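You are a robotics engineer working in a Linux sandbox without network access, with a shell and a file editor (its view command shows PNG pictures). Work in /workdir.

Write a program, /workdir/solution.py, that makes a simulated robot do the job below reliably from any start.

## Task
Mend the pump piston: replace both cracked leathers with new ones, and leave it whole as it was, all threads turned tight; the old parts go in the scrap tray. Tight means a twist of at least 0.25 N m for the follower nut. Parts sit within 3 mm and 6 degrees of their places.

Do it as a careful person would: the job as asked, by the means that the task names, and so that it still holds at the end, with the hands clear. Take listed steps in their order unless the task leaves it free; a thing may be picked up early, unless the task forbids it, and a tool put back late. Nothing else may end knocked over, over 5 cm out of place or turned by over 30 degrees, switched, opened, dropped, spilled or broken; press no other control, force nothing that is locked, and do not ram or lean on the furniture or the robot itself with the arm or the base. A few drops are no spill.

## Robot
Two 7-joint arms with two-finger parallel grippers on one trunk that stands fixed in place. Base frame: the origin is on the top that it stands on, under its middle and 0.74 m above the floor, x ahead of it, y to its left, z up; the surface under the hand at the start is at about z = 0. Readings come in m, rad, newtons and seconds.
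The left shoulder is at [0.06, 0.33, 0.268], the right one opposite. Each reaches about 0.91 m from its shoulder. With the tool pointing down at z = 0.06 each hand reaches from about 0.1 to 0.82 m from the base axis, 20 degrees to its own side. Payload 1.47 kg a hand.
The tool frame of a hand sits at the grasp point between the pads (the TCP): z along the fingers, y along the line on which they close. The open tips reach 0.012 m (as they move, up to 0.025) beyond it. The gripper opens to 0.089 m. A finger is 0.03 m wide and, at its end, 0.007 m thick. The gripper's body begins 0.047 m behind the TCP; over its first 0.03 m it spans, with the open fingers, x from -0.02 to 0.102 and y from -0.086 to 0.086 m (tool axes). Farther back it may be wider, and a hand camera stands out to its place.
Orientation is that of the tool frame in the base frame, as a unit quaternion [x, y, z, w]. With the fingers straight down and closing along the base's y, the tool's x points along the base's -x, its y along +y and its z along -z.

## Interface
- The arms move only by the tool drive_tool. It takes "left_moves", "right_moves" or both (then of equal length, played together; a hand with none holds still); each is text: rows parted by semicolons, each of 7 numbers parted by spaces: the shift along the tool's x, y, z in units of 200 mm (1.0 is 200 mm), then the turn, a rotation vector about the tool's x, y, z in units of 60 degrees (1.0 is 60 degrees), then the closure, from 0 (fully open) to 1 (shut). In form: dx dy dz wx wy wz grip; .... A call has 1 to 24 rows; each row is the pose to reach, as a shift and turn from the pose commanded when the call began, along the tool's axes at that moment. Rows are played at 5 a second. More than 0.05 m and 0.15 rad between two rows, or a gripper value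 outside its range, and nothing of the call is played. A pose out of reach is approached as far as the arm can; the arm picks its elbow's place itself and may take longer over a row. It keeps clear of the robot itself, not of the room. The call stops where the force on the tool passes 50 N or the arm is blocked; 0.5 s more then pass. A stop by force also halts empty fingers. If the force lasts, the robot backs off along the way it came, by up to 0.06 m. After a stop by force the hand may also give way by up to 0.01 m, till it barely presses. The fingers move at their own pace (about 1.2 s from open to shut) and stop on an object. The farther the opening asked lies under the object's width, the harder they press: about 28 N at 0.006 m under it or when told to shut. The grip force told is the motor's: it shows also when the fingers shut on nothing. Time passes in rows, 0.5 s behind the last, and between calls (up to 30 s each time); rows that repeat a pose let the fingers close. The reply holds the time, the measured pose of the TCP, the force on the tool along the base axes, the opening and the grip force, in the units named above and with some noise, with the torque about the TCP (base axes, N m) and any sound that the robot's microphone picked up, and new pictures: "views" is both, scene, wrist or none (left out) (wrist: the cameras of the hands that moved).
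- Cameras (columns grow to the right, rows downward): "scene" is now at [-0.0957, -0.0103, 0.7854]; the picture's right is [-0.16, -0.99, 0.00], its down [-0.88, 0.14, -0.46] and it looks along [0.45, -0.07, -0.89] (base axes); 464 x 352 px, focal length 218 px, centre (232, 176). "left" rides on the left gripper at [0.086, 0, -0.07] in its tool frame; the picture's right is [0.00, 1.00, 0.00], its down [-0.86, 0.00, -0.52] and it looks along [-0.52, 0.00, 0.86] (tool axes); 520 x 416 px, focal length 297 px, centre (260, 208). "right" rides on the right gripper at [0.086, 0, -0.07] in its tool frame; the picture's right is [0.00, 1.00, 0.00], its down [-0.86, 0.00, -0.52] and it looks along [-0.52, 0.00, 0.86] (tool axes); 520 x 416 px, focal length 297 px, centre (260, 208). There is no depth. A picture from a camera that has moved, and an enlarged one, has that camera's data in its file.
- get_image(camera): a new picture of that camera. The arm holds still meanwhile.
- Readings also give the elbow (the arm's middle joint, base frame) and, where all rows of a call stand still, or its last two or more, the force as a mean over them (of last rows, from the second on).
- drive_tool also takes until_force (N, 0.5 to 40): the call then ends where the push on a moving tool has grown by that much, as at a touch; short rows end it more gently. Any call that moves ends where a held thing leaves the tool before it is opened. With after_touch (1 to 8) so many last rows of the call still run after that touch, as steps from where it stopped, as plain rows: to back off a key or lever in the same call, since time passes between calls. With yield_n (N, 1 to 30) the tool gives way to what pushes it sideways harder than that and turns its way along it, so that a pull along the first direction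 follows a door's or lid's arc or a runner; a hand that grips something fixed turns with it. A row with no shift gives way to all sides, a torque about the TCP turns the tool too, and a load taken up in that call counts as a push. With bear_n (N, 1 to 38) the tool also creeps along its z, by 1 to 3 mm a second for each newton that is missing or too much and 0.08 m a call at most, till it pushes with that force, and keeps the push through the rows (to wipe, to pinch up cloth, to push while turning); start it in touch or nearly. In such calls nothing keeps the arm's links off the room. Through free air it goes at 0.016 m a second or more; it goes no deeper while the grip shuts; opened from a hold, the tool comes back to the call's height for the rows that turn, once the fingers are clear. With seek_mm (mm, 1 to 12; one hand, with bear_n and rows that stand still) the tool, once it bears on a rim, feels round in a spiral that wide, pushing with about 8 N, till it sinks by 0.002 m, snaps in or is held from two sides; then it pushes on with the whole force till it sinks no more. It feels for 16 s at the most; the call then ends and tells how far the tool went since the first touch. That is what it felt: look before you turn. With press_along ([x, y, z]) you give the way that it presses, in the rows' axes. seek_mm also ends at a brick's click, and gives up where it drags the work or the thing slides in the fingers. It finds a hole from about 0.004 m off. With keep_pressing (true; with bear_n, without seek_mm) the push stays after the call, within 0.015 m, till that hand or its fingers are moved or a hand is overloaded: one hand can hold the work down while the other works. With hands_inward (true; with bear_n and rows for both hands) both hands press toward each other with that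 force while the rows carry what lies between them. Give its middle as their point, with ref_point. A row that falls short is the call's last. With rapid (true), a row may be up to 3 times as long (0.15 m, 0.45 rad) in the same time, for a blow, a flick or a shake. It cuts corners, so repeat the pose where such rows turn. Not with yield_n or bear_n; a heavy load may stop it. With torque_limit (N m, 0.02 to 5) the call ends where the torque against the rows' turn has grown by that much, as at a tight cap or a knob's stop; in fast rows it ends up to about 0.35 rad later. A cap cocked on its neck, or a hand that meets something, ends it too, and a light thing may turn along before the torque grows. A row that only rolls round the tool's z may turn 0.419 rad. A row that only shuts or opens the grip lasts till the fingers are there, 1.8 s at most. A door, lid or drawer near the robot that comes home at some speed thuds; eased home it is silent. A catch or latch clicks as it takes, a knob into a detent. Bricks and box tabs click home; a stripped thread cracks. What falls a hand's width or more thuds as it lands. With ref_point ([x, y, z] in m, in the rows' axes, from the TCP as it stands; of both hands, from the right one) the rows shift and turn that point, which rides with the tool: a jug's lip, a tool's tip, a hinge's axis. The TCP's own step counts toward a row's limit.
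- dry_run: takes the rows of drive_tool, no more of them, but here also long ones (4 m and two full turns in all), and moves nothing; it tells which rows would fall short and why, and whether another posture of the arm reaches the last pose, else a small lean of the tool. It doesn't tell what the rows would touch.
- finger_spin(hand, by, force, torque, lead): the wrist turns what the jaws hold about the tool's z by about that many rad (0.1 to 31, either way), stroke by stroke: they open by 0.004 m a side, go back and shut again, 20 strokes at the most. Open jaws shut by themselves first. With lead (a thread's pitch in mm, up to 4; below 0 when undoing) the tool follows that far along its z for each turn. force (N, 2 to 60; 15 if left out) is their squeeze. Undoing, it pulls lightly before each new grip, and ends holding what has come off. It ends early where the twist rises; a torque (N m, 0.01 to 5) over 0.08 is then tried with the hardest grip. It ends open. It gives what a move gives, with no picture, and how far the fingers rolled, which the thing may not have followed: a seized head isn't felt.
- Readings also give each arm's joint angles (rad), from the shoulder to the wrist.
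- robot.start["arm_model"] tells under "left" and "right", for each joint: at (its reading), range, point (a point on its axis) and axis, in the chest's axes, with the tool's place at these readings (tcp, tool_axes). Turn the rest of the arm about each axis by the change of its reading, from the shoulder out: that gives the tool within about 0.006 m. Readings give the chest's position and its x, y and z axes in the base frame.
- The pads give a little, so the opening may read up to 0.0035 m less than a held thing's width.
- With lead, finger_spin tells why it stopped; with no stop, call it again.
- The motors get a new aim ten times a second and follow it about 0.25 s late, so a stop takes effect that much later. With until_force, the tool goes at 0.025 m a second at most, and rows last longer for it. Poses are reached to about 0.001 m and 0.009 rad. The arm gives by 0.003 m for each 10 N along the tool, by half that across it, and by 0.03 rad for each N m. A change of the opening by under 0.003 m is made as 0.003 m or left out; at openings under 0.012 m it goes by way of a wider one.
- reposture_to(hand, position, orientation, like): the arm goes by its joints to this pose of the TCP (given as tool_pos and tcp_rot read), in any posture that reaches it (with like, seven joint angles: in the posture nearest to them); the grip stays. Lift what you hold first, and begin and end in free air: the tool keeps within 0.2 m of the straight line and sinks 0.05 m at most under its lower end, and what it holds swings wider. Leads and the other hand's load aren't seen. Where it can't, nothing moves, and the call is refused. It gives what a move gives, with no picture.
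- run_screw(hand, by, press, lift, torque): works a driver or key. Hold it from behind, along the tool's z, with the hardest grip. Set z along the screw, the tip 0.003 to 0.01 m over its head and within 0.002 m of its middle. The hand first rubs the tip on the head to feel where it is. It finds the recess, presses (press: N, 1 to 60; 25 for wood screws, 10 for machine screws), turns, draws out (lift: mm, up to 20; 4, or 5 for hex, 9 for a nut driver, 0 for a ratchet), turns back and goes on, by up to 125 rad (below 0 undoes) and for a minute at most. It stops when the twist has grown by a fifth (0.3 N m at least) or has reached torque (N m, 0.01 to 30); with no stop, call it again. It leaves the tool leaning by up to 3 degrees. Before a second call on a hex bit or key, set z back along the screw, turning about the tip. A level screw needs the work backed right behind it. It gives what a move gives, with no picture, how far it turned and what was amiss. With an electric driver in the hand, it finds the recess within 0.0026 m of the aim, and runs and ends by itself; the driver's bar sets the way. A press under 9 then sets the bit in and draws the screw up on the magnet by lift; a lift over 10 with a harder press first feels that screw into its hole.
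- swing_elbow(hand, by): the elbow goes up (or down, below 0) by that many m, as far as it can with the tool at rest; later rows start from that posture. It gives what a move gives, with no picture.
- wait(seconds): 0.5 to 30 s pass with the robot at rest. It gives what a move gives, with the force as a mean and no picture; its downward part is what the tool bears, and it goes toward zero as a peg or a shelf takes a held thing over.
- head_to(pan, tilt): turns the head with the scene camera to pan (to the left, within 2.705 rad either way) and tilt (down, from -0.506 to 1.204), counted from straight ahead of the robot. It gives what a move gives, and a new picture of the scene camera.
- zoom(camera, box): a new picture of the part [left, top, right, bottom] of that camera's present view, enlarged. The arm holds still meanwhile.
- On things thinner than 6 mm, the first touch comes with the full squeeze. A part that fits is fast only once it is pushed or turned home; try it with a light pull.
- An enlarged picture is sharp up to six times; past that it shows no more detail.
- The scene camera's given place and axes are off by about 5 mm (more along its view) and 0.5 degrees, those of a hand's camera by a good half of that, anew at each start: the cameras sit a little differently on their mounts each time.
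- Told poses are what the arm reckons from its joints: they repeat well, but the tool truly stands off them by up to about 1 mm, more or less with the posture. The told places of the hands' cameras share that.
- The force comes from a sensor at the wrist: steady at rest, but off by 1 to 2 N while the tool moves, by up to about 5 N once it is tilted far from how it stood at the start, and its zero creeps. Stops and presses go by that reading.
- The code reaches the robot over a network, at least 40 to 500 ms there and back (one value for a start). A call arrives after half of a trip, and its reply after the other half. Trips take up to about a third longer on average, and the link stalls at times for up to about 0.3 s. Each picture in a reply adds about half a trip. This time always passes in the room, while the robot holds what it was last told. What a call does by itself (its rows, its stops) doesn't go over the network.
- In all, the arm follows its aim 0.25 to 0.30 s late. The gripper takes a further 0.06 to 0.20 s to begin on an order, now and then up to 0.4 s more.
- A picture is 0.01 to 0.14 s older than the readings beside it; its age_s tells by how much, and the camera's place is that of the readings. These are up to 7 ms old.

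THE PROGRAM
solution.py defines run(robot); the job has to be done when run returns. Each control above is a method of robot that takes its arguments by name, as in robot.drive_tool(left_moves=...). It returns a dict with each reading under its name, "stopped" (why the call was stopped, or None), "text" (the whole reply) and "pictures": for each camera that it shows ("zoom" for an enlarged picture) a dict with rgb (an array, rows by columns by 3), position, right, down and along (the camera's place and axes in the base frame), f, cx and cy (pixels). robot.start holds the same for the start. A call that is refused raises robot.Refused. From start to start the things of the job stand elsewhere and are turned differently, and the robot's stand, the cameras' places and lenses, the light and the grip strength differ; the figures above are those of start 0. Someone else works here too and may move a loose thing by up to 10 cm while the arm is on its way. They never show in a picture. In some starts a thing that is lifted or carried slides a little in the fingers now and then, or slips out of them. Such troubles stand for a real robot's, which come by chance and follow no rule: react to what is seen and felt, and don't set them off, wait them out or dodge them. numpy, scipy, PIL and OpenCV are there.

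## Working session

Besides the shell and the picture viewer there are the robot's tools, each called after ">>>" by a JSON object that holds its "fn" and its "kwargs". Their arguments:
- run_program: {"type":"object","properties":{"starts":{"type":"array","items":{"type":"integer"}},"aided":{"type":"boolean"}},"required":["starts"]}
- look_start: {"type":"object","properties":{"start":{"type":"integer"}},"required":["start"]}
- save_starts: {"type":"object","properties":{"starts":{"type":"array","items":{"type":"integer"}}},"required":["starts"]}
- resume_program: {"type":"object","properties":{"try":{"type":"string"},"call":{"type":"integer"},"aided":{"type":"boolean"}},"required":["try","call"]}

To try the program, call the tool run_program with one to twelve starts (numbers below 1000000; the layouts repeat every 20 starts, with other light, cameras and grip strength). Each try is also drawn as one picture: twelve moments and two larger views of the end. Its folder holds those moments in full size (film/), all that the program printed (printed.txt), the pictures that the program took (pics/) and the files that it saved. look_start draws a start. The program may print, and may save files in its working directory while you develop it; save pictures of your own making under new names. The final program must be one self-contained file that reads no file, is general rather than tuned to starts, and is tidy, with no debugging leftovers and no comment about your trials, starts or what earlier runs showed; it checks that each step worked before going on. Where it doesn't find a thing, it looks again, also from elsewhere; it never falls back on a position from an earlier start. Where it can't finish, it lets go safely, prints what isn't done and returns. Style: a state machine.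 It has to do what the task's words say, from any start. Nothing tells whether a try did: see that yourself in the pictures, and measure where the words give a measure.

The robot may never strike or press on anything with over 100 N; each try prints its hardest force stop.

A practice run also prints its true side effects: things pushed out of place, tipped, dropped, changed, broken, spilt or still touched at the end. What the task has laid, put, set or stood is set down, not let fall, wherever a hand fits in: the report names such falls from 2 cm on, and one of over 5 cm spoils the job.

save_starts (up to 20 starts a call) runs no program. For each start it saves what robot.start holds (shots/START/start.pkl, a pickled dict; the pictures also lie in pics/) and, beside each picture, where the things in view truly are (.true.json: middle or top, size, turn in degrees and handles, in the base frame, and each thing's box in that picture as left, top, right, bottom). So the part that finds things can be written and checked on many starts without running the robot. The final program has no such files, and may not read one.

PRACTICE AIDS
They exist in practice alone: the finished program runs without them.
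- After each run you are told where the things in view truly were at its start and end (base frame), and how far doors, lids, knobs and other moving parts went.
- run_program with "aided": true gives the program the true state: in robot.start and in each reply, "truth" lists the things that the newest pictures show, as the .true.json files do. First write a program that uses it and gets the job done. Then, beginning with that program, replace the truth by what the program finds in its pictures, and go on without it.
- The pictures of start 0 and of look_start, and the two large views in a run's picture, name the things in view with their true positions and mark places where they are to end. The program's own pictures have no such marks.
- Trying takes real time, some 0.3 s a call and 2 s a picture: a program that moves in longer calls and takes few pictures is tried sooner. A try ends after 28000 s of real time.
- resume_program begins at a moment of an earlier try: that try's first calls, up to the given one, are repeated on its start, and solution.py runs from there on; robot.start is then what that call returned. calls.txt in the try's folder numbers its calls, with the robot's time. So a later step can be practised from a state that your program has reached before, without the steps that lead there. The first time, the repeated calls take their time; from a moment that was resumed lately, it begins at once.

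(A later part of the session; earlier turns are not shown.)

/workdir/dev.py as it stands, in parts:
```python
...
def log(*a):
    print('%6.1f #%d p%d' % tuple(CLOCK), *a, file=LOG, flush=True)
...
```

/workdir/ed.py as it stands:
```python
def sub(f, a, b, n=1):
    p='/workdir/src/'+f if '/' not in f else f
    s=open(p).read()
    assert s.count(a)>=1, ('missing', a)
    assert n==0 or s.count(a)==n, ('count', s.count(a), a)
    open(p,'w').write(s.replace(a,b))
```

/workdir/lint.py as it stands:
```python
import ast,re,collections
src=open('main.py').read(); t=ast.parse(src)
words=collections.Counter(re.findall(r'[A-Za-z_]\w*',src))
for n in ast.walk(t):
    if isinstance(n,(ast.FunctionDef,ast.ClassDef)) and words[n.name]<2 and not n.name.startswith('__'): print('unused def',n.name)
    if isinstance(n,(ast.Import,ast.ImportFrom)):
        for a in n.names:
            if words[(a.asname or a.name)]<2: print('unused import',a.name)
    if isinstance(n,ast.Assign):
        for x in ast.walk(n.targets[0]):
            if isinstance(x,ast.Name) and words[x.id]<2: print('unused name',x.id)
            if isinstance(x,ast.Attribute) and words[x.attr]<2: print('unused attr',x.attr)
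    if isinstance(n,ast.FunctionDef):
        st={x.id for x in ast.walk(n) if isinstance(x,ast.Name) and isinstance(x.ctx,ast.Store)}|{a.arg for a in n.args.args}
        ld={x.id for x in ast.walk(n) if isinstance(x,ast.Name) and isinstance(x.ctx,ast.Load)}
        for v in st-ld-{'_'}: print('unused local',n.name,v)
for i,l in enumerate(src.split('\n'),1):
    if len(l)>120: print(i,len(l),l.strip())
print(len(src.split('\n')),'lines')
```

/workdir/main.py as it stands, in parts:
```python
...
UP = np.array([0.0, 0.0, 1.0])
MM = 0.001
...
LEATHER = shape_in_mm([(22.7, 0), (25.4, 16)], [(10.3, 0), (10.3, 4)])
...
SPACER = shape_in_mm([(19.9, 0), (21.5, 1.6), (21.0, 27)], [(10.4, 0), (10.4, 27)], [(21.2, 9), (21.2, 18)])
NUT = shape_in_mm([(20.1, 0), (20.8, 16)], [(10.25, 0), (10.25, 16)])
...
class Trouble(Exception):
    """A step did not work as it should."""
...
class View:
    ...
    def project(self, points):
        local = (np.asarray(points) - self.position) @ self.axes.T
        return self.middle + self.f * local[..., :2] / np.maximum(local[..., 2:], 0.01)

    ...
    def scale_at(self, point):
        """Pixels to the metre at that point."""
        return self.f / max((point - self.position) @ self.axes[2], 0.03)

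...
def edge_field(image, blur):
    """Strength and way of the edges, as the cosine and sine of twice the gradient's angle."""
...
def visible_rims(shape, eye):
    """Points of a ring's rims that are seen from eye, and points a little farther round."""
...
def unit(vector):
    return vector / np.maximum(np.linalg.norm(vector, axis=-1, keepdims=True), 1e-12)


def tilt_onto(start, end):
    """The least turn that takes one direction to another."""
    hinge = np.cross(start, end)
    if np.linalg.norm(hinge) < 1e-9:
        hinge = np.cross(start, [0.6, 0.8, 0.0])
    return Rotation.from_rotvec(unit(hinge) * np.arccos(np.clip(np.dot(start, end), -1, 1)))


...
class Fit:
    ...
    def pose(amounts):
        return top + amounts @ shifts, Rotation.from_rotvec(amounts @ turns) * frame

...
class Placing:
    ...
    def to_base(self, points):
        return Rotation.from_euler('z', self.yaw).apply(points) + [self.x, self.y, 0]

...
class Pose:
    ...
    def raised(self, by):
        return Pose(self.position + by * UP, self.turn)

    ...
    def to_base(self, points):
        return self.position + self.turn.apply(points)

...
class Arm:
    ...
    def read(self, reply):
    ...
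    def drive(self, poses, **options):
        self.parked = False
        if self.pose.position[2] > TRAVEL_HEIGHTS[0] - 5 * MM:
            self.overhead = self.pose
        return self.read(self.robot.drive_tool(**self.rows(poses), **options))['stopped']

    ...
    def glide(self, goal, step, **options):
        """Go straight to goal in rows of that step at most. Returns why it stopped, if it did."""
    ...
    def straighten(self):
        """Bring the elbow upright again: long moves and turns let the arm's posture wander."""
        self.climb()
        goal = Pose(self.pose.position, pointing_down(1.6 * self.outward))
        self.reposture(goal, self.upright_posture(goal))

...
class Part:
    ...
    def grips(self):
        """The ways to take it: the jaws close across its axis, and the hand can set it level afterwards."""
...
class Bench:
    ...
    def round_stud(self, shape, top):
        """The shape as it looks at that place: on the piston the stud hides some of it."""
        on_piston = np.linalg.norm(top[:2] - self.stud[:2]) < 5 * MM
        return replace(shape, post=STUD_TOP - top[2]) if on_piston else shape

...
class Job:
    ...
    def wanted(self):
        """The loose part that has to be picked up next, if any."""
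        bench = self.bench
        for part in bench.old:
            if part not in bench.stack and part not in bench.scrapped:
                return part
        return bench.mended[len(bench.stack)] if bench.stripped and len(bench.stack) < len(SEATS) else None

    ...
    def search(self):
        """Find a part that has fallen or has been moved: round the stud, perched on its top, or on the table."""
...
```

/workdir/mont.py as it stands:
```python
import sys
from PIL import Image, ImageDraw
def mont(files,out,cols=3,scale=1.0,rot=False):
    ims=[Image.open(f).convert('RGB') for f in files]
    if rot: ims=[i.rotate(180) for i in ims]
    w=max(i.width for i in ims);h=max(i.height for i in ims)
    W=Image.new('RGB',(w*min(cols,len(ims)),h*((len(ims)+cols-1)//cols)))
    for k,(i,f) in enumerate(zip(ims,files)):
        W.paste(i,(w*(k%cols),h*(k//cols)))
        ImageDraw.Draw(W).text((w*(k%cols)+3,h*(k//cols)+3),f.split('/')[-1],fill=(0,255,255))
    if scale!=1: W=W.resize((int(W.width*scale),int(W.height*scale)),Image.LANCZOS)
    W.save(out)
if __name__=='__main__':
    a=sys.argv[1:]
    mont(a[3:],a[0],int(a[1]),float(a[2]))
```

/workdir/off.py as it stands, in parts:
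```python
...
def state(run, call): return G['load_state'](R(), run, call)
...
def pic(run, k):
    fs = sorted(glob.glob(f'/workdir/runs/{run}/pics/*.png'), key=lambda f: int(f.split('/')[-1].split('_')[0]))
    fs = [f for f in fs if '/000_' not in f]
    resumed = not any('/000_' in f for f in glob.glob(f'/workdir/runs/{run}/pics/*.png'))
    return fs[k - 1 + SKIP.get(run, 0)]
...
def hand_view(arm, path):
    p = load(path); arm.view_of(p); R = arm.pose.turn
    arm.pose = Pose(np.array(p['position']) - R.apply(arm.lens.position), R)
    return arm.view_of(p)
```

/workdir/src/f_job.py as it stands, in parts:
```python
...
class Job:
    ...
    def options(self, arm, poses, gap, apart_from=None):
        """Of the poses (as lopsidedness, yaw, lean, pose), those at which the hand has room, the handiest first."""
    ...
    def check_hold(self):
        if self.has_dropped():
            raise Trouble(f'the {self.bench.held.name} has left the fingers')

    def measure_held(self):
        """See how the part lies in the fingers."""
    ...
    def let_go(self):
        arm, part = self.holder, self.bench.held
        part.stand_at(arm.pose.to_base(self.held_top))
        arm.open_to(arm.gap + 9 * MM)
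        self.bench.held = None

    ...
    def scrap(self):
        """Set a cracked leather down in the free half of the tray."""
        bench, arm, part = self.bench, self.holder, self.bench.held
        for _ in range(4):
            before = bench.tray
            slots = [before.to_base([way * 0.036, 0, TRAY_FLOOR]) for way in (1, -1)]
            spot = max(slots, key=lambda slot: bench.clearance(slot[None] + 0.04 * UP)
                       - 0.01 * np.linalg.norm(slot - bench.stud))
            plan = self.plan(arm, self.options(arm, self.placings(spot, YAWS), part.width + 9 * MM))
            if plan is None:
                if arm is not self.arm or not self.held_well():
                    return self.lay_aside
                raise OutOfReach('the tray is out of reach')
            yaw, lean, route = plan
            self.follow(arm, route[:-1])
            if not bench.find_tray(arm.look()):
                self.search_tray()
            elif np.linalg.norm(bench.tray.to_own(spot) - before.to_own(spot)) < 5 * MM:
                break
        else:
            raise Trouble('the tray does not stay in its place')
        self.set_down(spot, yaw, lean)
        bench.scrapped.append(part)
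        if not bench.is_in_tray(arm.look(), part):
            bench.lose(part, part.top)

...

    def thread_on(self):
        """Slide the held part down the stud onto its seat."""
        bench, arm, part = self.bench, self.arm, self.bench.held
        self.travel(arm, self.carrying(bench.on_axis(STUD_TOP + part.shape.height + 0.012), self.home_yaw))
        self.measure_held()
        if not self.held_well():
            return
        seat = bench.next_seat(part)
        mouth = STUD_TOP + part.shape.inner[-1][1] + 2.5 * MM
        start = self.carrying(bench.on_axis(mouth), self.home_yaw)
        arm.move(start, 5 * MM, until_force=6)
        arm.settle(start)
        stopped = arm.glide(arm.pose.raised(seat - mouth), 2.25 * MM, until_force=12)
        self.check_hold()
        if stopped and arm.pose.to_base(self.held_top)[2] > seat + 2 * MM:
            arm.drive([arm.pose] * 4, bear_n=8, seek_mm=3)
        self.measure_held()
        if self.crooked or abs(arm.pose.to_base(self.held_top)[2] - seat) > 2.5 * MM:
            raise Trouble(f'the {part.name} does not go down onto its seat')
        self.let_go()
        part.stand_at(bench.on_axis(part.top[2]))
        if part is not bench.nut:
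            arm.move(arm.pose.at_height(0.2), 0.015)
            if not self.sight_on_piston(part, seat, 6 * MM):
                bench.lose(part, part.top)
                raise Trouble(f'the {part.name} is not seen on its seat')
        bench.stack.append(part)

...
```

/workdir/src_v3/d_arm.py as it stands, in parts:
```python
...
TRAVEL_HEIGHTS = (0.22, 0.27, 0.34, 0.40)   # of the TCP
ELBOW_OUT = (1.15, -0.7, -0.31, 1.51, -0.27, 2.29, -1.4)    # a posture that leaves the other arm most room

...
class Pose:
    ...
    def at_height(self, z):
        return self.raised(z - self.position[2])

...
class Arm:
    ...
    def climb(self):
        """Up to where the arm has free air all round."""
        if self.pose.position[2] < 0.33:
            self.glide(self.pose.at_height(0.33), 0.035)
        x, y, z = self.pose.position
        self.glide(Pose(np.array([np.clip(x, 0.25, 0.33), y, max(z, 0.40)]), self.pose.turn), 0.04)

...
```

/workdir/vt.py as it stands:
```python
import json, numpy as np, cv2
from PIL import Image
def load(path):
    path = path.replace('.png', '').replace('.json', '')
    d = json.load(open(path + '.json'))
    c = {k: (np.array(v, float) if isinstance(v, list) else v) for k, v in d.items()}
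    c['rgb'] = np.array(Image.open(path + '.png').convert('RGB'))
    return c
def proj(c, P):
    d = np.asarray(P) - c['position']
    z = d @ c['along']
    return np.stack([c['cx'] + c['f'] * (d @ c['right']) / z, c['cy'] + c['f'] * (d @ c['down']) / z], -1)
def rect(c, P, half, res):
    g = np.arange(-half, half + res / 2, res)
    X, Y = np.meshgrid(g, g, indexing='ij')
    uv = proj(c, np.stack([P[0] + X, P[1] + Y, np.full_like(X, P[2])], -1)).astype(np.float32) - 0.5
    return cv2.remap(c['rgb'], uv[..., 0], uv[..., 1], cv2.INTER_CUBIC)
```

```bash
cd /workdir && cut -c1-190 runs/050_start118/log.txt | head -40
```

```text
 539.7 #281 p0 STATE thread_on follower nut [ 0.6 -0.3  0.5  2.9  0.3  0.6 -0.7]
 542.2 #283 p0    drive 7 goal [ 0.1994 -0.0722  0.22  ] miss [ 0.7  0.  -0.2] ang 0.002 [ 0.6  -0.67  0.4   2.6   0.27  1.18 -0.75] [ 0.7  0.2 -1.1]
 544.3 #284 p0    drive 7 goal [ 0.2802 -0.2104  0.22  ] miss [-0.2  0.2  0.5] ang 0.005 [ 0.43 -0.8   0.06  2.72  0.05  1.23 -1.09] [ 0.2  0.3 -1.1]
 545.5 #285 p0    drive 2 goal [ 0.2802 -0.2104  0.1849] miss [-0.6 -0.4 -0.4] ang 0.005 [ 0.43 -0.78  0.05  2.81  0.05  1.11 -1.1 ] [ 0.4  0.4 -1. ]
 545.5 #286 p1       fit s0.81 d [-0.01  0.2   0.23] col [-0.62  0.08  0.37]
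 545.5 #286 p1    measure_held [0.6145 0.1278 9.6882] tilt 0.4 base [ 0.2798 -0.2101  0.1748] gap 0.0404 F [ 0.4  0.4 -1. ]
 546.9 #287 p1    drive 2 goal [ 0.2802 -0.2106  0.1752] miss [ 0.1  0.3 -0.1] ang 0.003 [ 0.43 -0.76  0.06  2.83  0.05  1.07 -1.09] [ 0.6  0.4 -0.8]
 547.8 #288 p1    drive 1 goal [ 0.2802 -0.2106  0.1752] miss [0.3 0.  0.4] ang 0.015 [ 0.43 -0.76  0.05  2.82  0.06  1.08 -1.09] [ 0.4  0.4 -0.8]
 548.8 #289 p1    drive 1 goal [ 0.2802 -0.2106  0.1752] miss [0.5 0.3 0. ] ang 0.008 [ 0.43 -0.76  0.06  2.83  0.05  1.07 -1.09] [ 0.4  0.1 -0.7]
 549.7 #290 p1    drive 1 goal [ 0.2802 -0.2106  0.1752] miss [-0.6  0.  -0.8] ang 0.006 [ 0.44 -0.77  0.06  2.83  0.05  1.07 -1.09] [ 0.4  0.4 -0.9]
 550.6 #291 p1    drive 1 goal [ 0.2802 -0.2106  0.1752] miss [ 0.7 -0.5  0.3] ang 0.010 [ 0.43 -0.76  0.05  2.82  0.05  1.08 -1.09] [ 0.3  0.6 -0.8]
 552.1 #292 p1    drive 4 goal [ 0.2809 -0.2111  0.167 ] miss [-1.   0.6  0.5] ang 0.003 [ 0.43 -0.75  0.06  2.84  0.06  1.05 -1.09] [-0.1  2.5 -0.7]
 552.1 #293 p2       fit s0.83 d [-0.02  0.25 -0.1 ] col [-0.52  0.08  0.37]
 552.1 #293 p2    measure_held [0.8647 0.0981 9.7868] tilt 1.0 base [ 0.28   -0.2095  0.1577] gap 0.0404 F [-0.1  2.5 -0.7]
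 554.4 #294 p2    drive 2 goal [ 0.2799 -0.2105  0.1675] miss [ 0.3 -0.6 -0.3] ang 0.002 [ 0.43 -0.75  0.05  2.84  0.06  1.05 -1.09] [0.3 0.2 0.6]
 554.4 #294 p2 STATE tighten  [ 0.4 -0.8  0.1  2.8  0.1  1.  -1.1]
 555.9 #295 p2    drive 2 goal [ 0.2802 -0.2111  0.1672] miss [ 0.  -0.1 -0.1] ang 0.000 [ 0.43 -0.75  0.05  2.84  0.06  1.05 -1.09] [0.3 0.4 0.6]
 556.8 #296 p2    drive 1 goal [ 0.2803 -0.21    0.1687] miss [0.8 0.5 0.9] ang 0.007 [ 0.44 -0.75  0.07  2.83  0.05  1.05 -1.08] [0.6 0.2 0.8]
 557.7 #297 p2    drive 1 goal [ 0.2803 -0.21    0.1687] miss [-0.4 -0.  -0.6] ang 0.005 [ 0.43 -0.75  0.07  2.84  0.05  1.05 -1.08] [0.5 0.2 0.4]
 558.7 #298 p2    drive 1 goal [ 0.2803 -0.21    0.1687] miss [-0.4 -0.  -0.6] ang 0.006 [ 0.44 -0.75  0.06  2.84  0.05  1.05 -1.09] [0.6 0.3 0.6]
 559.6 #299 p2    drive 1 goal [ 0.2803 -0.21    0.1687] miss [0.8 0.1 0.7] ang 0.006 [ 0.44 -0.74  0.06  2.83  0.05  1.06 -1.09] [0.4 0.3 0.5]
 560.5 #300 p2    drive 1 goal [ 0.2803 -0.21    0.1687] miss [-0.4  0.3 -0.5] ang 0.010 [ 0.43 -0.74  0.07  2.83  0.05  1.06 -1.08] [0.5 0.4 0.4]
 630.5 #301 p2     finger_spin fingers rolled: 20.42 | strokes: 7
 630.5 #302 p3       fit s0.81 d [-0.73 -0.06 -5.53] col [-1.05  0.34  0.61]
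 630.5 #302 p3    sight_on_piston True [ 0.2803 -0.21    0.1522]
 631.9 #303 p3    drive 2 goal [ 0.2797 -0.21    0.164 ] miss [0. 0. 0.] ang 0.001 [-0.39 -1.05  0.81  2.79  0.71  1.31  3.05] [0.6 0.4 0.3]
 637.1 #304 p3    drive 22 goal [ 0.2801 -0.21    0.1635] miss [ 0.6 -0.5  0.3] ang 0.008 [ 0.17 -0.78  0.32  2.84  0.26  1.06  0.77] [0.6 0.4 0.3]
 641.4 #305 p3    drive 18 goal [ 0.2803 -0.21    0.1632] miss [-0.3  0.3 -0. ] ang 0.005 [ 0.61 -0.74 -0.11  2.85 -0.09  1.03 -0.96] [0.2 0.6 0.3]
 642.3 #306 p3    drive 1 goal [ 0.2803 -0.21    0.1632] miss [-0.3  0.4 -0. ] ang 0.005 [ 0.61 -0.74 -0.11  2.85 -0.09  1.03 -0.96] [0.3 0.5 0.3]
 643.2 #307 p3    drive 1 goal [ 0.2803 -0.21    0.1632] miss [ 0.7 -0.9 -0.5] ang 0.007 [ 0.61 -0.74 -0.11  2.85 -0.09  1.03 -0.97] [0.4 0.5 0.4]
 644.1 #308 p3    drive 1 goal [ 0.2803 -0.21    0.1632] miss [-0.4 -0.   0.5] ang 0.004 [ 0.61 -0.75 -0.12  2.85 -0.09  1.04 -0.97] [0.4 0.4 0.4]
 645.1 #309 p3    drive 1 goal [ 0.2803 -0.21    0.1632] miss [-0.5 -0.  -0.4] ang 0.006 [ 0.61 -0.74 -0.11  2.85 -0.09  1.03 -0.96] [0.7 0.2 0.3]
 673.1 #310 p3     finger_spin fingers rolled: 4.747 | strokes: 4 | stopped: the twist at the wrist rose to the torque asked for
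 673.1 #311 p4       fit s0.85 d [ 0.24 -0.71 -0.77] col [-0.18  0.1   0.46]
 673.1 #311 p4    sight_on_piston True [ 0.2803 -0.21    0.1514]
 676.6 #312 p4    drive 12 goal [ 0.2798 -0.2102  0.22  ] miss [-0.2  0.4  0.8] ang 0.003 [ 0.19 -0.83  0.25  2.71  0.2   1.25  0.69] [0.6 0.4 0.2]
 678.5 #313 p4    drive 6 goal [ 0.2796 -0.2098  0.33  ] miss [ 0.2 -0.4 -0.3] ang 0.003 [ 0.17 -0.81  0.2   2.39  0.16  1.56  0.7 ] [0.4 0.5 0.4]
 679.7 #314 p4    drive 2 goal [ 0.2798 -0.2102  0.4   ] miss [ 0.2  0.4 -0.4] ang 0.003 [ 0.15 -0.74  0.19  2.15  0.14  1.73  0.71] [0.5 0.4 0.3]
 681.8 #315 p4    drive 7 goal [ 0.25 -0.32  0.55] miss [0.6 0.5 0.4] ang 0.002 [ 0.13 -0.6  -0.03  1.57 -0.01  2.18  0.49] [0.5 0.4 0.2]
 684.9 #316 p4    reposture right [ 1.1 -0.7 -0.3  1.5 -0.3  2.3 -1.5]
```

```bash
cd /workdir && cat > /tmp/e.py <<'EOF'
from ed import sub
sub('f_job.py', '''        stopped = arm.glide(arm.pose.raised(seat - mouth), 2.25 * MM, until_force=12)
        self.check_hold()
        if stopped and arm.pose.to_base(self.held_top)[2] > seat + 2 * MM:
            arm.drive([arm.pose] * 4, bear_n=8, seek_mm=3)
        self.measure_held()
        if self.crooked or abs(arm.pose.to_base(self.held_top)[2] - seat) > 2.5 * MM:
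            raise Trouble(f'the {part.name} does not go down onto its seat')
        self.let_go()
''', '''        if not (self.slide_down(seat) or not self.crooked and self.slide_down(seat)):
            raise Trouble(f'the {part.name} does not go down onto its seat')
        self.let_go()
''')
sub('f_job.py', '''    def thread_on(self):
''', '''    def slide_down(self, seat):
        """Lower the held part along the stud, feeling for the way if it sticks. Returns whether it is seen there."""
        arm = self.arm

        def height():
            return arm.pose.to_base(self.held_top)[2] - seat

        stopped = arm.glide(arm.pose.raised(-height()), 2.25 * MM, until_force=12)
        self.check_hold()
        if stopped and height() > 2 * MM:
            arm.drive([arm.pose] * 4, bear_n=8, seek_mm=3)
        self.measure_held()
        return not self.crooked and abs(height()) < 2.5 * MM

    def thread_on(self):
''')
sub('f_job.py', '''        for _ in range(4):
            plan = self.plan(arm, self.options(arm, part.grips(), gap, part))
            if plan is None:
                return None
''', '''        for _ in range(4):
            plan = self.plan(arm, self.options(arm, part.grips(), gap, part))
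            if plan is None and arm.pose.position[2] < 0.33:
                arm.straighten()
                plan = self.plan(arm, self.options(arm, part.grips(), gap, part))
            if plan is None:
                return None
''')
EOF
python3 /tmp/e.py; grep -n "def thread_on" -A30 src/f_job.py
```

```text
546:    def thread_on(self):
547-        """Slide the held part down the stud onto its seat."""
548-        bench, arm, part = self.bench, self.arm, self.bench.held
549-        self.travel(arm, self.carrying(bench.on_axis(STUD_TOP + part.shape.height + 0.012), self.home_yaw))
550-        self.measure_held()
551-        if not self.held_well():
552-            return
553-        seat = bench.next_seat(part)
554-        mouth = STUD_TOP + part.shape.inner[-1][1] + 2.5 * MM
555-        start = self.carrying(bench.on_axis(mouth), self.home_yaw)
556-        arm.move(start, 5 * MM, until_force=6)
557-        arm.settle(start)
558-        if not (self.slide_down(seat) or not self.crooked and self.slide_down(seat)):
559-            raise Trouble(f'the {part.name} does not go down onto its seat')
560-        self.let_go()
561-        part.stand_at(bench.on_axis(part.top[2]))
562-        if part is not bench.nut:
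563-            arm.move(arm.pose.at_height(0.2), 0.015)
564-            if not self.sight_on_piston(part, seat, 6 * MM):
565-                bench.lose(part, part.top)
566-                raise Trouble(f'the {part.name} is not seen on its seat')
567-        bench.stack.append(part)
568-
569-    def tighten(self):
570-        """Run the nut down its thread till the twist is there, and see that it sits on the leather."""
571-        arm, nut = self.arm, self.bench.nut
572-        for _ in range(5):
573-            self.reach_round(nut)
574-            stopped = arm.spin(by=31, force=30, lead=1.5, torque=TIGHTEN_TO)
575-            self.sight_nut()
576-            if 'torque asked for' in stopped:
```

```bash
cd /workdir && cat > /tmp/e.py <<'EOF'
from ed import sub
sub('f_job.py', "if not (self.slide_down(seat) or not self.crooked and self.slide_down(seat)):", "if not any(self.slide_down(seat) for _ in range(2)):")
sub('f_job.py', '''            if plan is None and arm.pose.position[2] < 0.33:
''', '''            if plan is None and arm.pose.position[2] < FREE_AIR:        # the present posture may be the obstacle
''')
sub('d_arm.py', '''        if self.pose.position[2] < 0.33:
            self.glide(self.pose.at_height(0.33), 0.035)''', '''        if self.pose.position[2] < FREE_AIR:
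            self.glide(self.pose.at_height(FREE_AIR), 0.035)''')
sub('d_arm.py', '''ELBOW_OUT = ''', '''FREE_AIR = 0.33                             # with the TCP over this height the hand is clear of everything
ELBOW_OUT = ''')
EOF
python3 /tmp/e.py; python3 build.py dev.py && python3 lint.py
```

```text
1686 lines
```

>>> {"fn": "run_program", "kwargs": {"starts": [120,1095,1007,1087,1092,1038,1118,1041]}}

```text
start 120: the program ran to its end; ended at 617 s after 260 calls; force stops 0; side effects: none; picture: runs/051_start120/film.png
truly, at the start (base frame, m): spacer ring middle [0.276, -0.092, 0.117], turned -45.0 degrees; new leather middle [0.211, 0.091, 0.008], turned -125.0 degrees; new leather middle [0.143, 0.022, 0.008], turned 151.0 degrees; follower nut middle [0.276, -0.092, 0.143], turned -45.0 degrees; cracked leather middle [0.276, -0.092, 0.096], turned -45.0 degrees; cracked leather middle [0.276, -0.092, 0.127], turned -45.0 degrees; scrap tray top [0.46, -0.262, 0.004], turned -48.0 degrees; leaflet middle [0.501, 0.016, 0.133], turned -47.0 degrees; scrap tray middle [0.46, -0.262, 0.014], turned -48.0 degrees
truly, at the end (base frame, m): spacer ring middle [0.276, -0.092, 0.117], turned -45.0 degrees; new leather middle [0.276, -0.092, 0.127], turned -126.0 degrees; new leather middle [0.276, -0.092, 0.096], turned 148.0 degrees; follower nut middle [0.276, -0.092, 0.143], turned 34.0 degrees; cracked leather middle [0.484, -0.287, 0.012], turned -28.0 degrees; cracked leather middle [0.435, -0.233, 0.012], turned -29.0 degrees; scrap tray top [0.46, -0.262, 0.004], turned -48.0 degrees
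The piston is mended and the nut is tight.

start 1095: the program ran to its end; ended at 604 s after 288 calls; force stops 0; side effects: none; picture: runs/051_start1095/film.png
truly, at the start (base frame, m): new leather middle [0.207, 0.112, 0.008], turned -54.0 degrees; new leather middle [0.107, 0.134, 0.008], turned -77.0 degrees; follower nut middle [0.23, -0.06, 0.143], turned -90.0 degrees; cracked leather middle [0.23, -0.06, 0.096], turned -90.0 degrees; cracked leather middle [0.23, -0.06, 0.127], turned -90.0 degrees; scrap tray top [0.24, -0.31, 0.004], turned -93.0 degrees; leaflet middle [0.491, -0.163, 0.133], turned -109.0 degrees; scrap tray middle [0.24, -0.31, 0.014], turned -93.0 degrees
truly, at the end (base frame, m): spacer ring middle [0.23, -0.06, 0.117], turned -90.0 degrees; new leather middle [0.23, -0.06, 0.096], turned -56.0 degrees; new leather middle [0.23, -0.06, 0.127], turned -80.0 degrees; follower nut middle [0.23, -0.06, 0.143], turned -169.0 degrees; cracked leather middle [0.238, -0.342, 0.012], turned -88.0 degrees; cracked leather middle [0.242, -0.273, 0.012], turned -88.0 degrees; scrap tray top [0.24, -0.31, 0.004], turned -93.0 degrees
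The piston is mended and the nut is tight.

start 1007: the program ran to its end; ended at 620 s after 299 calls; force stops 0; side effects: none; picture: runs/051_start1007/film.png
truly, at the start (base frame, m): new leather middle [0.327, 0.094, 0.008], turned 120.0 degrees; new leather middle [0.167, -0.073, 0.008], turned -7.0 degrees; follower nut middle [0.28, -0.11, 0.143], turned -90.0 degrees; cracked leather middle [0.28, -0.11, 0.096], turned -90.0 degrees; cracked leather middle [0.28, -0.11, 0.127], turned -90.0 degrees; scrap tray top [0.29, -0.36, 0.004], turned -93.0 degrees; leaflet middle [0.515, -0.208, 0.133], turned -90.0 degrees; scrap tray middle [0.29, -0.36, 0.014], turned -93.0 degrees
truly, at the end (base frame, m): spacer ring middle [0.28, -0.11, 0.117], turned -89.0 degrees; new leather middle [0.281, -0.11, 0.096], turned 119.0 degrees; new leather middle [0.28, -0.11, 0.127], turned -18.0 degrees; follower nut middle [0.28, -0.11, 0.143], turned 52.0 degrees; cracked leather middle [0.289, -0.392, 0.012], turned -88.0 degrees; cracked leather middle [0.294, -0.32, 0.012], turned -88.0 degrees; scrap tray top [0.29, -0.36, 0.004], turned -93.0 degrees
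thread_on: the lower new leather is not seen on its seat
The piston is mended and the nut is tight.

start 1087: the program ran to its end; ended at 632 s after 308 calls; force stops 0; side effects: none; picture: runs/051_start1087/film.png
truly, at the start (base frame, m): new leather middle [0.327, 0.094, 0.008], turned 120.0 degrees; new leather middle [0.167, -0.073, 0.008], turned -7.0 degrees; follower nut middle [0.28, -0.11, 0.143], turned -90.0 degrees; cracked leather middle [0.28, -0.11, 0.096], turned -90.0 degrees; cracked leather middle [0.28, -0.11, 0.127], turned -90.0 degrees; scrap tray top [0.29, -0.36, 0.004], turned -93.0 degrees; leaflet middle [0.515, -0.208, 0.133], turned -90.0 degrees
truly, at the end (base frame, m): spacer ring middle [0.28, -0.111, 0.117], turned -127.0 degrees; new leather middle [0.28, -0.11, 0.127], turned 119.0 degrees; new leather middle [0.28, -0.109, 0.096], turned -24.0 degrees; follower nut middle [0.28, -0.11, 0.143], turned -127.0 degrees; cracked leather middle [0.289, -0.395, 0.012], turned -88.0 degrees; cracked leather middle [0.292, -0.32, 0.012], turned -88.0 degrees; scrap tray top [0.29, -0.36, 0.004], turned -93.0 degrees
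fetch: the spacer has moved
thread_on: stopped in row 5 (right hand): the held thing left the tool
The piston is mended and the nut is tight.

start 1092: the program ran to its end; ended at 591 s after 275 calls; force stops 0; side effects: none; picture: runs/051_start1092/film.png
truly, at the start (base frame, m): new leather middle [0.341, -0.115, 0.008], turned -136.0 degrees; new leather middle [0.186, 0.091, 0.008], turned -129.0 degrees; follower nut middle [0.23, -0.06, 0.143], turned -90.0 degrees; cracked leather middle [0.23, -0.06, 0.096], turned -90.0 degrees; cracked leather middle [0.23, -0.06, 0.127], turned -90.0 degrees; scrap tray top [0.24, -0.31, 0.004], turned -93.0 degrees; leaflet middle [0.531, -0.015, 0.133], turned -92.0 degrees; scrap tray middle [0.24, -0.31, 0.014], turned -93.0 degrees
truly, at the end (base frame, m): new leather middle [0.23, -0.06, 0.127], turned -138.0 degrees; new leather middle [0.23, -0.06, 0.096], turned -131.0 degrees; follower nut middle [0.23, -0.06, 0.143], turned -166.0 degrees; cracked leather middle [0.239, -0.341, 0.012], turned -88.0 degrees; cracked leather middle [0.242, -0.273, 0.012], turned -88.0 degrees; scrap tray top [0.24, -0.31, 0.004], turned -93.0 degrees
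The piston is mended and the nut is tight.

start 1038: the program ran to its end; ended at 557 s after 253 calls; force stops 0; side effects: none; picture: runs/051_start1038/film.png
truly, at the start (base frame, m): spacer ring middle [0.28, -0.21, 0.117], turned -90.0 degrees; new leather middle [0.107, 0.033, 0.008], turned -26.0 degrees; new leather middle [0.312, 0.0, 0.008], turned -159.0 degrees; follower nut middle [0.28, -0.21, 0.143], turned -90.0 degrees; cracked leather middle [0.28, -0.21, 0.096], turned -90.0 degrees; cracked leather middle [0.28, -0.21, 0.127], turned -90.0 degrees; scrap tray top [0.29, -0.46, 0.004], turned -93.0 degrees; leaflet middle [0.472, -0.266, 0.133], turned -89.0 degrees; scrap tray middle [0.29, -0.46, 0.014], turned -93.0 degrees
truly, at the end (base frame, m): spacer ring middle [0.281, -0.21, 0.117], turned -90.0 degrees; new leather middle [0.281, -0.21, 0.127], turned -33.0 degrees; new leather middle [0.28, -0.21, 0.096], turned -169.0 degrees; follower nut middle [0.28, -0.21, 0.143], turned -127.0 degrees; cracked leather middle [0.288, -0.494, 0.012], turned -88.0 degrees; cracked leather middle [0.294, -0.422, 0.012], turned -80.0 degrees; scrap tray top [0.29, -0.46, 0.004], turned -93.0 degrees
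The piston is mended and the nut is tight.

start 1118: the program ran to its end; ended at 560 s after 271 calls; force stops 0; side effects: none; picture: runs/051_start1118/film.png
truly, at the start (base frame, m): spacer ring middle [0.28, -0.21, 0.117], turned -90.0 degrees; new leather middle [0.107, 0.033, 0.008], turned -26.0 degrees; new leather middle [0.312, 0.0, 0.008], turned -159.0 degrees; follower nut middle [0.28, -0.21, 0.143], turned -90.0 degrees; cracked leather middle [0.28, -0.21, 0.096], turned -90.0 degrees; cracked leather middle [0.28, -0.21, 0.127], turned -90.0 degrees; scrap tray top [0.29, -0.46, 0.004], turned -93.0 degrees; leaflet middle [0.472, -0.266, 0.133], turned -89.0 degrees; scrap tray middle [0.29, -0.46, 0.014], turned -93.0 degrees
truly, at the end (base frame, m): spacer ring middle [0.28, -0.21, 0.117], turned -90.0 degrees; new leather middle [0.28, -0.21, 0.127], turned -13.0 degrees; new leather middle [0.28, -0.21, 0.096], turned -161.0 degrees; follower nut middle [0.28, -0.21, 0.143], turned -126.0 degrees; cracked leather middle [0.288, -0.494, 0.012], turned -88.0 degrees; cracked leather middle [0.292, -0.423, 0.012], turned -88.0 degrees; scrap tray top [0.29, -0.46, 0.004], turned -93.0 degrees
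The piston is mended and the nut is tight.

start 1041: the program ran to its end; ended at 549 s after 262 calls; force stops 0; side effects: none; picture: runs/051_start1041/film.png
truly, at the start (base frame, m): spacer ring middle [0.28, -0.11, 0.117], turned -90.0 degrees; new leather middle [0.317, 0.162, 0.008], turned 152.0 degrees; new leather middle [0.336, -0.004, 0.008], turned 84.0 degrees; follower nut middle [0.28, -0.11, 0.143], turned -90.0 degrees; cracked leather middle [0.28, -0.11, 0.096], turned -90.0 degrees; cracked leather middle [0.28, -0.11, 0.127], turned -90.0 degrees; scrap tray top [0.29, -0.36, 0.004], turned -93.0 degrees; leaflet middle [0.532, -0.033, 0.133], turned -99.0 degrees; scrap tray middle [0.29, -0.36, 0.014], turned -93.0 degrees
truly, at the end (base frame, m): spacer ring middle [0.28, -0.109, 0.117], turned -89.0 degrees; new leather middle [0.28, -0.11, 0.096], turned 150.0 degrees; new leather middle [0.28, -0.11, 0.127], turned 99.0 degrees; follower nut middle [0.28, -0.11, 0.143], turned -129.0 degrees; cracked leather middle [0.288, -0.394, 0.012], turned -88.0 degrees; cracked leather middle [0.296, -0.324, 0.012], turned -89.0 degrees; scrap tray top [0.29, -0.36, 0.004], turned -93.0 degrees
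The piston is mended and the nut is tight.
```

```bash
cd /workdir && cp -r src src_v4 && cat > mg.py <<'EOF'
"""margins of the vision checks"""
import sys,glob,re,collections
M=collections.defaultdict(list)
for d in sorted(sum((glob.glob('runs/'+a+'*') for a in sys.argv[1:]),[])):
    try: L=open(d+'/log.txt').read().split('\n')
    except OSError: continue
    st=''; fits=[]
    for l in L:
        if 'STATE' in l: st=' '.join(l.split('STATE ')[1].split('[')[0].split()).replace('lower ','').replace('upper ',''); fits=[]
        m=re.search(r'fit s([-\d.]+)',l)
        tag=' '.join([d[5:].replace('start',''),*l.split()[2:3]])
        if m:
            fits.append(float(m.group(1)))
            if st=='calibrate': M['calibrate'].append((fits[-1],tag))
        for k in ('measure_held','sight_on_piston','find_level'):
            if k in l and 'TROUBLE' not in l:
                if fits: M[k+' '+st].append((max(fits),tag+(' F' if 'False' in l or 'CROOK' in l else '')))
                fits=[]
        m=re.search(r'find_tray (\w+) .* s([\d.]+)\)',l)
        if m and m.group(1)=='True': M['tray '+st.split()[0]].append((float(m.group(2)),tag))
        m=re.search(r'is_in_tray (\w+) ([\d.]+)',l)
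        if m: M['in tray(1-)'].append((round(1-float(m.group(2)),2),tag))
for k in sorted(M):
    v=sorted(M[k]); print(f'{k:42s} n{len(v):4d} med {v[len(v)//2][0]:.2f} |', '; '.join(f'{a} {b}' for a,b in v[:3]))
EOF
python3 mg.py 041 043 051; grep -n "not seen on its seat" -B8 -A12 runs/051_start1007/log.txt | cut -c1-170
```

```text
calibrate                                  n 120 med 0.93 | 0.79 051_1007 p6; 0.8 051_1007 p7; 0.8 051_1038 p6
find_level fetch folnut                    n  81 med 0.88 | 0.08 043_111 p48; 0.75 051_1038 p48; 0.76 041_106 p54
find_level fetch new leather               n 220 med 0.86 | 0.11 043_117 p45; 0.49 043_115 p26; 0.53 043_115 p41
find_level fetch spacer                    n  87 med 0.70 | 0.12 051_1087 p36 F; 0.13 041_101 p34 F; 0.57 043_118 p50
find_level lay_aside folnut                n  26 med 0.86 | 0.71 051_1007 p12; 0.77 051_1038 p12; 0.8 041_106 p17
find_level lay_aside new leather           n   3 med 0.86 | 0.85 043_117 p52; 0.86 043_113 p37; 0.89 043_115 p50
find_level lay_aside spacer                n  29 med 0.72 | 0.46 051_1007 p21 F; 0.55 051_1038 p21; 0.63 041_106 p26
in tray(1-)                                n 114 med 0.84 | 0.72 051_120 p59; 0.75 051_1007 p64; 0.78 041_109 p58
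measure_held fetch folnut                  n  31 med 0.89 | 0.73 041_101 p65; 0.76 041_101 p58; 0.78 041_101 p72
measure_held fetch new leather             n  63 med 0.81 | 0.51 043_117 p49; 0.65 051_1007 p51; 0.66 051_1007 p31
measure_held fetch spacer                  n  33 med 0.60 | 0.45 043_119 p40; 0.48 043_113 p48; 0.48 051_1007 p44
measure_held lay_aside folnut              n  27 med 0.89 | 0.7 051_1007 p11; 0.8 051_1038 p11; 0.81 041_106 p16
measure_held lay_aside new leather         n   8 med 0.69 | 0.66 041_100 p62; 0.66 041_100 p70; 0.67 041_100 p64
measure_held lay_aside spacer              n  29 med 0.62 | 0.48 043_111 p19; 0.49 043_113 p23; 0.51 041_106 p25
measure_held pull_off                      n  87 med 0.70 | 0.44 051_1007 p23; 0.54 041_106 p23; 0.55 043_121 p18
measure_held pull_off spacer               n   1 med 0.57 | 0.57 051_1007 p36
measure_held scrap cracked leather         n  58 med 0.71 | 0.48 051_1007 p25; 0.51 051_1038 p24; 0.54 051_1038 p16
measure_held thread_on folnut              n  56 med 0.86 | 0.75 051_1007 p59; 0.76 041_106 p56; 0.76 051_1007 p60
measure_held thread_on new leather         n 121 med 0.77 | 0.55 051_1007 p33; 0.55 051_1007 p38; 0.57 041_106 p36
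measure_held thread_on spacer              n  58 med 0.61 | 0.44 051_1038 p38; 0.46 043_118 p53; 0.5 041_106 p43
measure_held unscrew                       n  29 med 0.87 | 0.62 051_1007 p9; 0.77 051_1038 p9; 0.78 041_101 p9
sight_on_piston search                     n   2 med 0.83 | 0.14 041_105 p9 F; 0.83 043_113 p9
sight_on_piston search new leather         n   1 med 0.48 | 0.48 051_1007 p35
sight_on_piston thread_on new leather      n  58 med 0.73 | 0.43 051_1007 p34 F; 0.5 051_1007 p39; 0.52 051_1007 p54
sight_on_piston thread_on spacer           n  29 med 0.69 | 0.57 051_1007 p47; 0.58 043_112 p39; 0.58 051_1038 p39
sight_on_piston tighten                    n  56 med 0.82 | 0.72 051_1007 p61; 0.73 051_1007 p62; 0.75 043_113 p65
sight_on_piston unscrew                    n  42 med 0.85 | 0.72 051_1007 p8; 0.76 043_113 p8; 0.78 051_1038 p8
tray inspect                               n  28 med 0.60 | 0.45 043_118 p71; 0.46 043_113 p69; 0.49 043_117 p69
tray scrap                                 n  82 med 0.72 | 0.61 043_113 p26; 0.64 043_115 p23; 0.65 043_110 p14
tray survey                                n  30 med 0.83 | 0.58 043_118 p1; 0.63 051_1007 p1; 0.64 051_1118 p1
77- 337.7 #145 p31    measure_held [ 0.2961  0.1711 10.0518] tilt 0.1 base [0.3275 0.0938 0.0557] gap 0.0504 F [0.7 0.5 0.5]
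78- 337.7 #145 p31 STATE thread_on lower new leather [ 0.8  0.3  0.2  2.1 -0.1  0.7 -0.5]
79- 343.1 #150 p32       fit s0.58 d [-0.06  0.13  0.27] col [-0.72  0.37  0.32]
80- 343.1 #150 p32    measure_held [0.423  0.1039 9.7792] tilt 0.1 base [ 0.2807 -0.1096  0.1758] gap 0.0504 F [0.8 0.7 0.6]
81- 349.9 #153 p33       fit s0.55 d [0.03 0.33 0.18] col [-0.71  0.34  0.32]
82- 349.9 #153 p33    measure_held [0.7518 0.1285 9.597 ] tilt -0.6 base [ 0.2809 -0.1097  0.1046] gap 0.0504 F [0.7 0.3 0.9]
83- 353.4 #156 p34       fit s0.43 d [ 0.51 -0.3  -0.61] col [-0.48  0.36  0.37]
84- 353.4 #156 p34    sight_on_piston False [ 0.2809 -0.1098  0.1046]
85: 353.4 #156 p34   TROUBLE the lower new leather is not seen on its seat ['thread_on']
86- 353.4 #156 p34 STATE recover lower new leather [ 0.7 -0.5  0.1  2.6  0.   1.1 -0.8]
87- 356.4 #158 p34 STATE search lower new leather [ 0.7 -0.5  0.1  2.6  0.   1.1 -0.8]
88- 357.2 #161 p35       fit s0.48 d [ 0.09 -0.19 -0.53] col [-0.48  0.36  0.36]
89- 357.2 #161 p35    sight_on_piston True [ 0.2809 -0.1098  0.1035]
90- 357.2 #161 p35 STATE pull_off spacer [ 0.7 -0.5  0.1  2.6  0.   1.1 -0.8]
91- 374.2 #174 p36       fit s0.57 d [ 0.1  -0.41  0.81] col [-0.69  0.35  0.3 ]
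92- 374.2 #174 p36    measure_held [-0.5359  0.1169  8.8167] tilt 0.2 base [ 0.2809 -0.1103  0.2112] gap 0.0504 F [0.9 0.2 0.5]
93- 374.2 #174 p36 STATE thread_on lower new leather [ 0.7 -0.5  0.1  2.6  0.   1.1 -0.8]
94- 375.4 #177 p37       fit s0.57 d [-0.02  0.05  0.02] col [-0.68  0.36  0.29]
95- 375.4 #177 p37    measure_held [-0.4897  0.0912  8.7942] tilt 0.1 base [ 0.2807 -0.1091  0.1747] gap 0.0504 F [ 0.5 -0.3  0.8]
96- 386.1 #185 p38       fit s0.55 d [-0.01  0.01 -0.11] col [-0.6   0.32  0.31]
97- 386.1 #185 p38    measure_held [-0.4849  0.0839  8.9082] tilt -0.3 base [ 0.2814 -0.11    0.1039] gap 0.0504 F [-1.4  0.9  1.3]
```

```bash
cd /workdir && python3 - <<'EOF'
from off import *
from mont import mont
mont([pic('051_start1007',34),pic('051_start1007',23),pic('051_start1007',21),pic('043_start119',40),pic('051_start1038',38),pic('043_start118',53)],'pics/m.png',3,0.9)
EOF
```

```text
(no output)
```

View /workdir/pics/m.png

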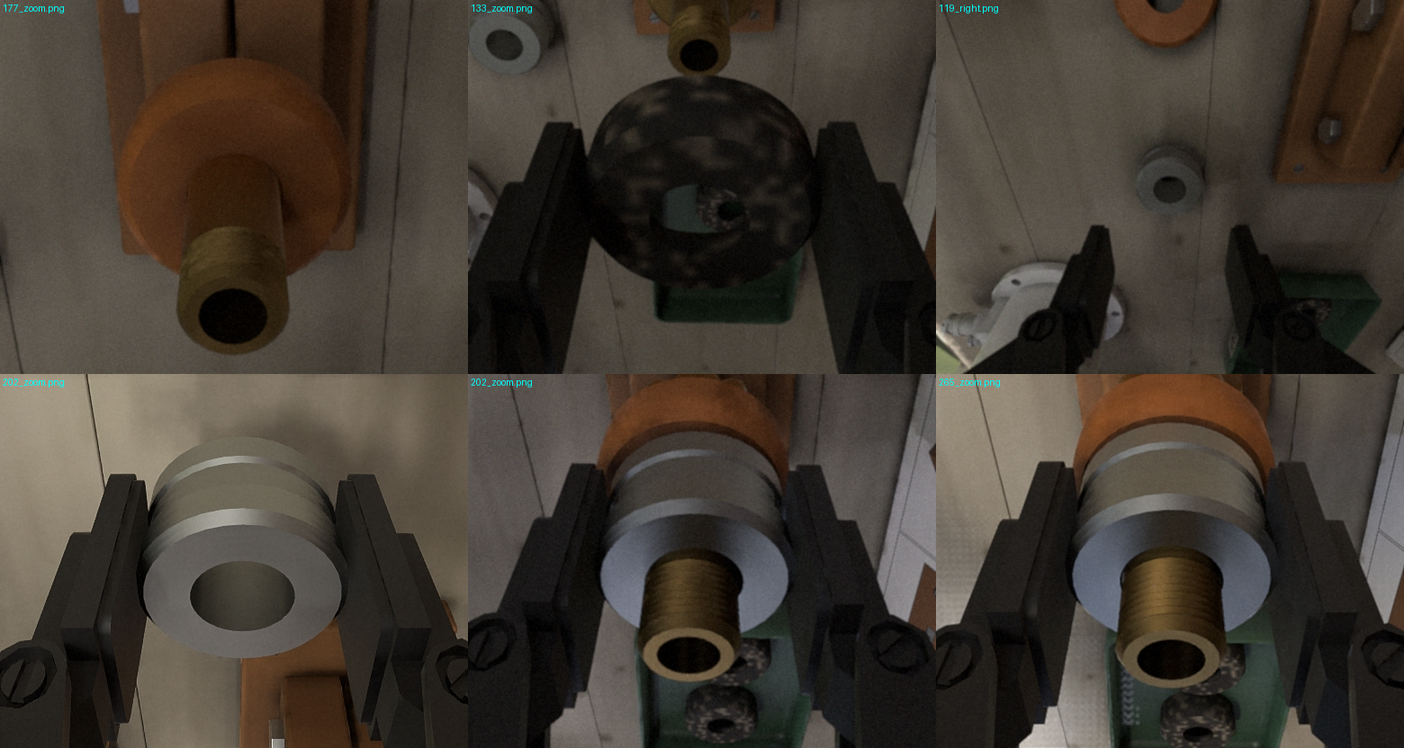

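```bash
cd /workdir && cat > rp.py <<'EOF'
"""replay set: (kind, name, view, shape, top, axis, tag) for fits in the logs"""
from off import *
import re, pickle
def cases(pats, kinds=('measure_held','sight_on_piston','find_level')):
    for d in sorted(sum((glob.glob('runs/'+a+'*') for a in pats),[])):
        run=d[5:]
        L=open(d+'/log.txt').read().split('\n'); job=None
        fs=[f for f in sorted(glob.glob(d+'/pics/*.png'), key=lambda f:int(f.split('/')[-1].split('_')[0])) if '/000_' not in f]
        for l in L:
            w=l.split()
            if 'STATE' in l:
                job=state(run,int(w[1][1:])); st=w[4]; part=job.bench.held or job.wanted()
                if st in('unscrew','tighten'): part=job.bench.nut
                if st=='pull_off': part=job.bench.stack[-1]
                continue
            if len(w)<4 or w[3] not in kinds or 'CROOK' in l or 'False' in l and w[3]!='sight_on_piston' or st in('survey','search') or part is None: continue
            f=fs[int(w[2][1:])-1]; p=load(f)
            if abs(p['f']/1-0)<0: continue
            nums=[float(x) for x in re.findall(r'-?\d+\.\d*(?:e-?\d+)?',l.split(w[3])[1])]
            arm=job.arm
            v=hand_view(arm,f); v.colour=v.colour-arm.table_colour
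            if w[3]=='measure_held':
                top=arm.pose.to_base(np.array(nums[:3])/1000); t=np.radians(nums[3]); axis=arm.pose.turn.apply([t,0,-np.sqrt(1-t*t)])
                if np.linalg.norm(top-nums[4:7])>0.002: continue
            else: top=np.array(nums[:3]); axis=UP
            sh={'spacer':SPACER,'follower nut':NUT}.get(part.name,LEATHER)
            yield w[3], part.name.replace('lower ','').replace('upper ',''), v, job.bench.round_stud(sh,top), top, axis, f'{run} {w[2]}', arm.pose
def rimsof(v,shape,top,axis):
    turn=tilt_onto(UP,axis); a,b=visible_rims(shape,turn.inv().apply(v.position-top))
    s=v.project(top+turn.apply(a)); n=unit(v.project(top+turn.apply(b))-s)[...,::-1]*[1,-1]
    return a,s,n
def agree(v,E,s,n):
    c,r=np.clip(np.rint(s),0,v.size-1).astype(int).T; e=E[r,c]
    return e[:,0]*(n[:,0]**2-n[:,1]**2)+e[:,1]*2*n[:,0]*n[:,1]
EOF
cat > t26.py <<'EOF'
from rp import *
import collections
R=collections.defaultdict(list); S=collections.defaultdict(list)
for kind,name,v,shape,top,axis,tag,pose in cases(['051','043_start11[0-9]']):
    sc=v.scale_at(top); a,s,n=rimsof(v,shape,top,axis)
    row=[]
    for mm in (0.182,0.27,0.36,0.5):
        E=edge_field(v.logs,max(0.91*mm/0.182 if mm<0.3 else 1.3,mm*MM*sc)); ag=agree(v,E,s,n); row.append(ag.mean())
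        if name=='spacer' and kind=='measure_held' and mm==0.27:
            for k in np.unique(np.round(np.c_[np.hypot(a[:,0],a[:,1]),a[:,2]]*1000,1),axis=0):
                m=(np.abs(np.hypot(a[:,0],a[:,1])*1000-k[0])<0.06)&(np.abs(a[:,2]*1000-k[1])<0.06)
                S[tuple(k)].append((ag[m].mean(),m.sum()))
    R[kind,name].append(row)
for k,v in sorted(R.items()): v=np.array(v); print(k,len(v),'min',np.round(v.min(0),2),'p10',np.round(np.percentile(v,10,axis=0),2),'med',np.round(np.median(v,0),2))
for k,v in S.items():
    if np.mean(v,0)[1]>3: print(k,len(v),np.round(np.mean(v,0),2))
EOF
time python3 t26.py
```

```text
('find_level', 'folnut') 75 min [0.56 0.6  0.6  0.6 ] p10 [0.69 0.74 0.74 0.74] med [0.79 0.81 0.81 0.81]
('find_level', 'new leather') 146 min [0.15 0.2  0.2  0.28] p10 [0.6  0.7  0.69 0.69] med [0.79 0.81 0.81 0.81]
('find_level', 'spacer') 63 min [0.31 0.4  0.39 0.4 ] p10 [0.49 0.56 0.56 0.56] med [0.64 0.63 0.63 0.63]
('measure_held', 'cracked leather') 72 min [0.44 0.49 0.51 0.5 ] p10 [0.59 0.62 0.6  0.55] med [0.71 0.7  0.68 0.62]
('measure_held', 'folnut') 90 min [0.62 0.65 0.65 0.63] p10 [0.8  0.81 0.81 0.76] med [0.87 0.87 0.86 0.82]
('measure_held', 'new leather') 122 min [0.48 0.57 0.62 0.59] p10 [0.66 0.7  0.69 0.64] med [0.77 0.77 0.76 0.71]
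('measure_held', 'spacer') 89 min [0.44 0.46 0.46 0.43] p10 [0.51 0.53 0.55 0.51] med [0.62 0.64 0.64 0.61]
('sight_on_piston', 'folnut') 60 min [0.17 0.2  0.26 0.36] p10 [0.28 0.35 0.42 0.51] med [0.53 0.65 0.72 0.74]
('sight_on_piston', 'new leather') 37 min [0.11 0.18 0.22 0.28] p10 [0.2  0.3  0.35 0.38] med [0.39 0.43 0.5  0.55]
('sight_on_piston', 'spacer') 18 min [0.21 0.27 0.33 0.41] p10 [0.24 0.32 0.39 0.43] med [0.36 0.44 0.49 0.54]
(np.float64(10.4), np.float64(-0.0)) 89 [ 0.96 40.15]
(np.float64(19.9), np.float64(-0.0)) 89 [ 0.69 60.38]
(np.float64(21.0), np.float64(-27.0)) 89 [ 0.5  27.85]
(np.float64(21.2), np.float64(-18.0)) 89 [ 0.61 29.82]
(np.float64(21.2), np.float64(-9.0)) 89 [ 0.22 27.82]
(np.float64(21.5), np.float64(-1.6)) 89 [ 0.58 40.51]
real	0m51.079s
user	0m49.900s
sys	0m0.941s
```

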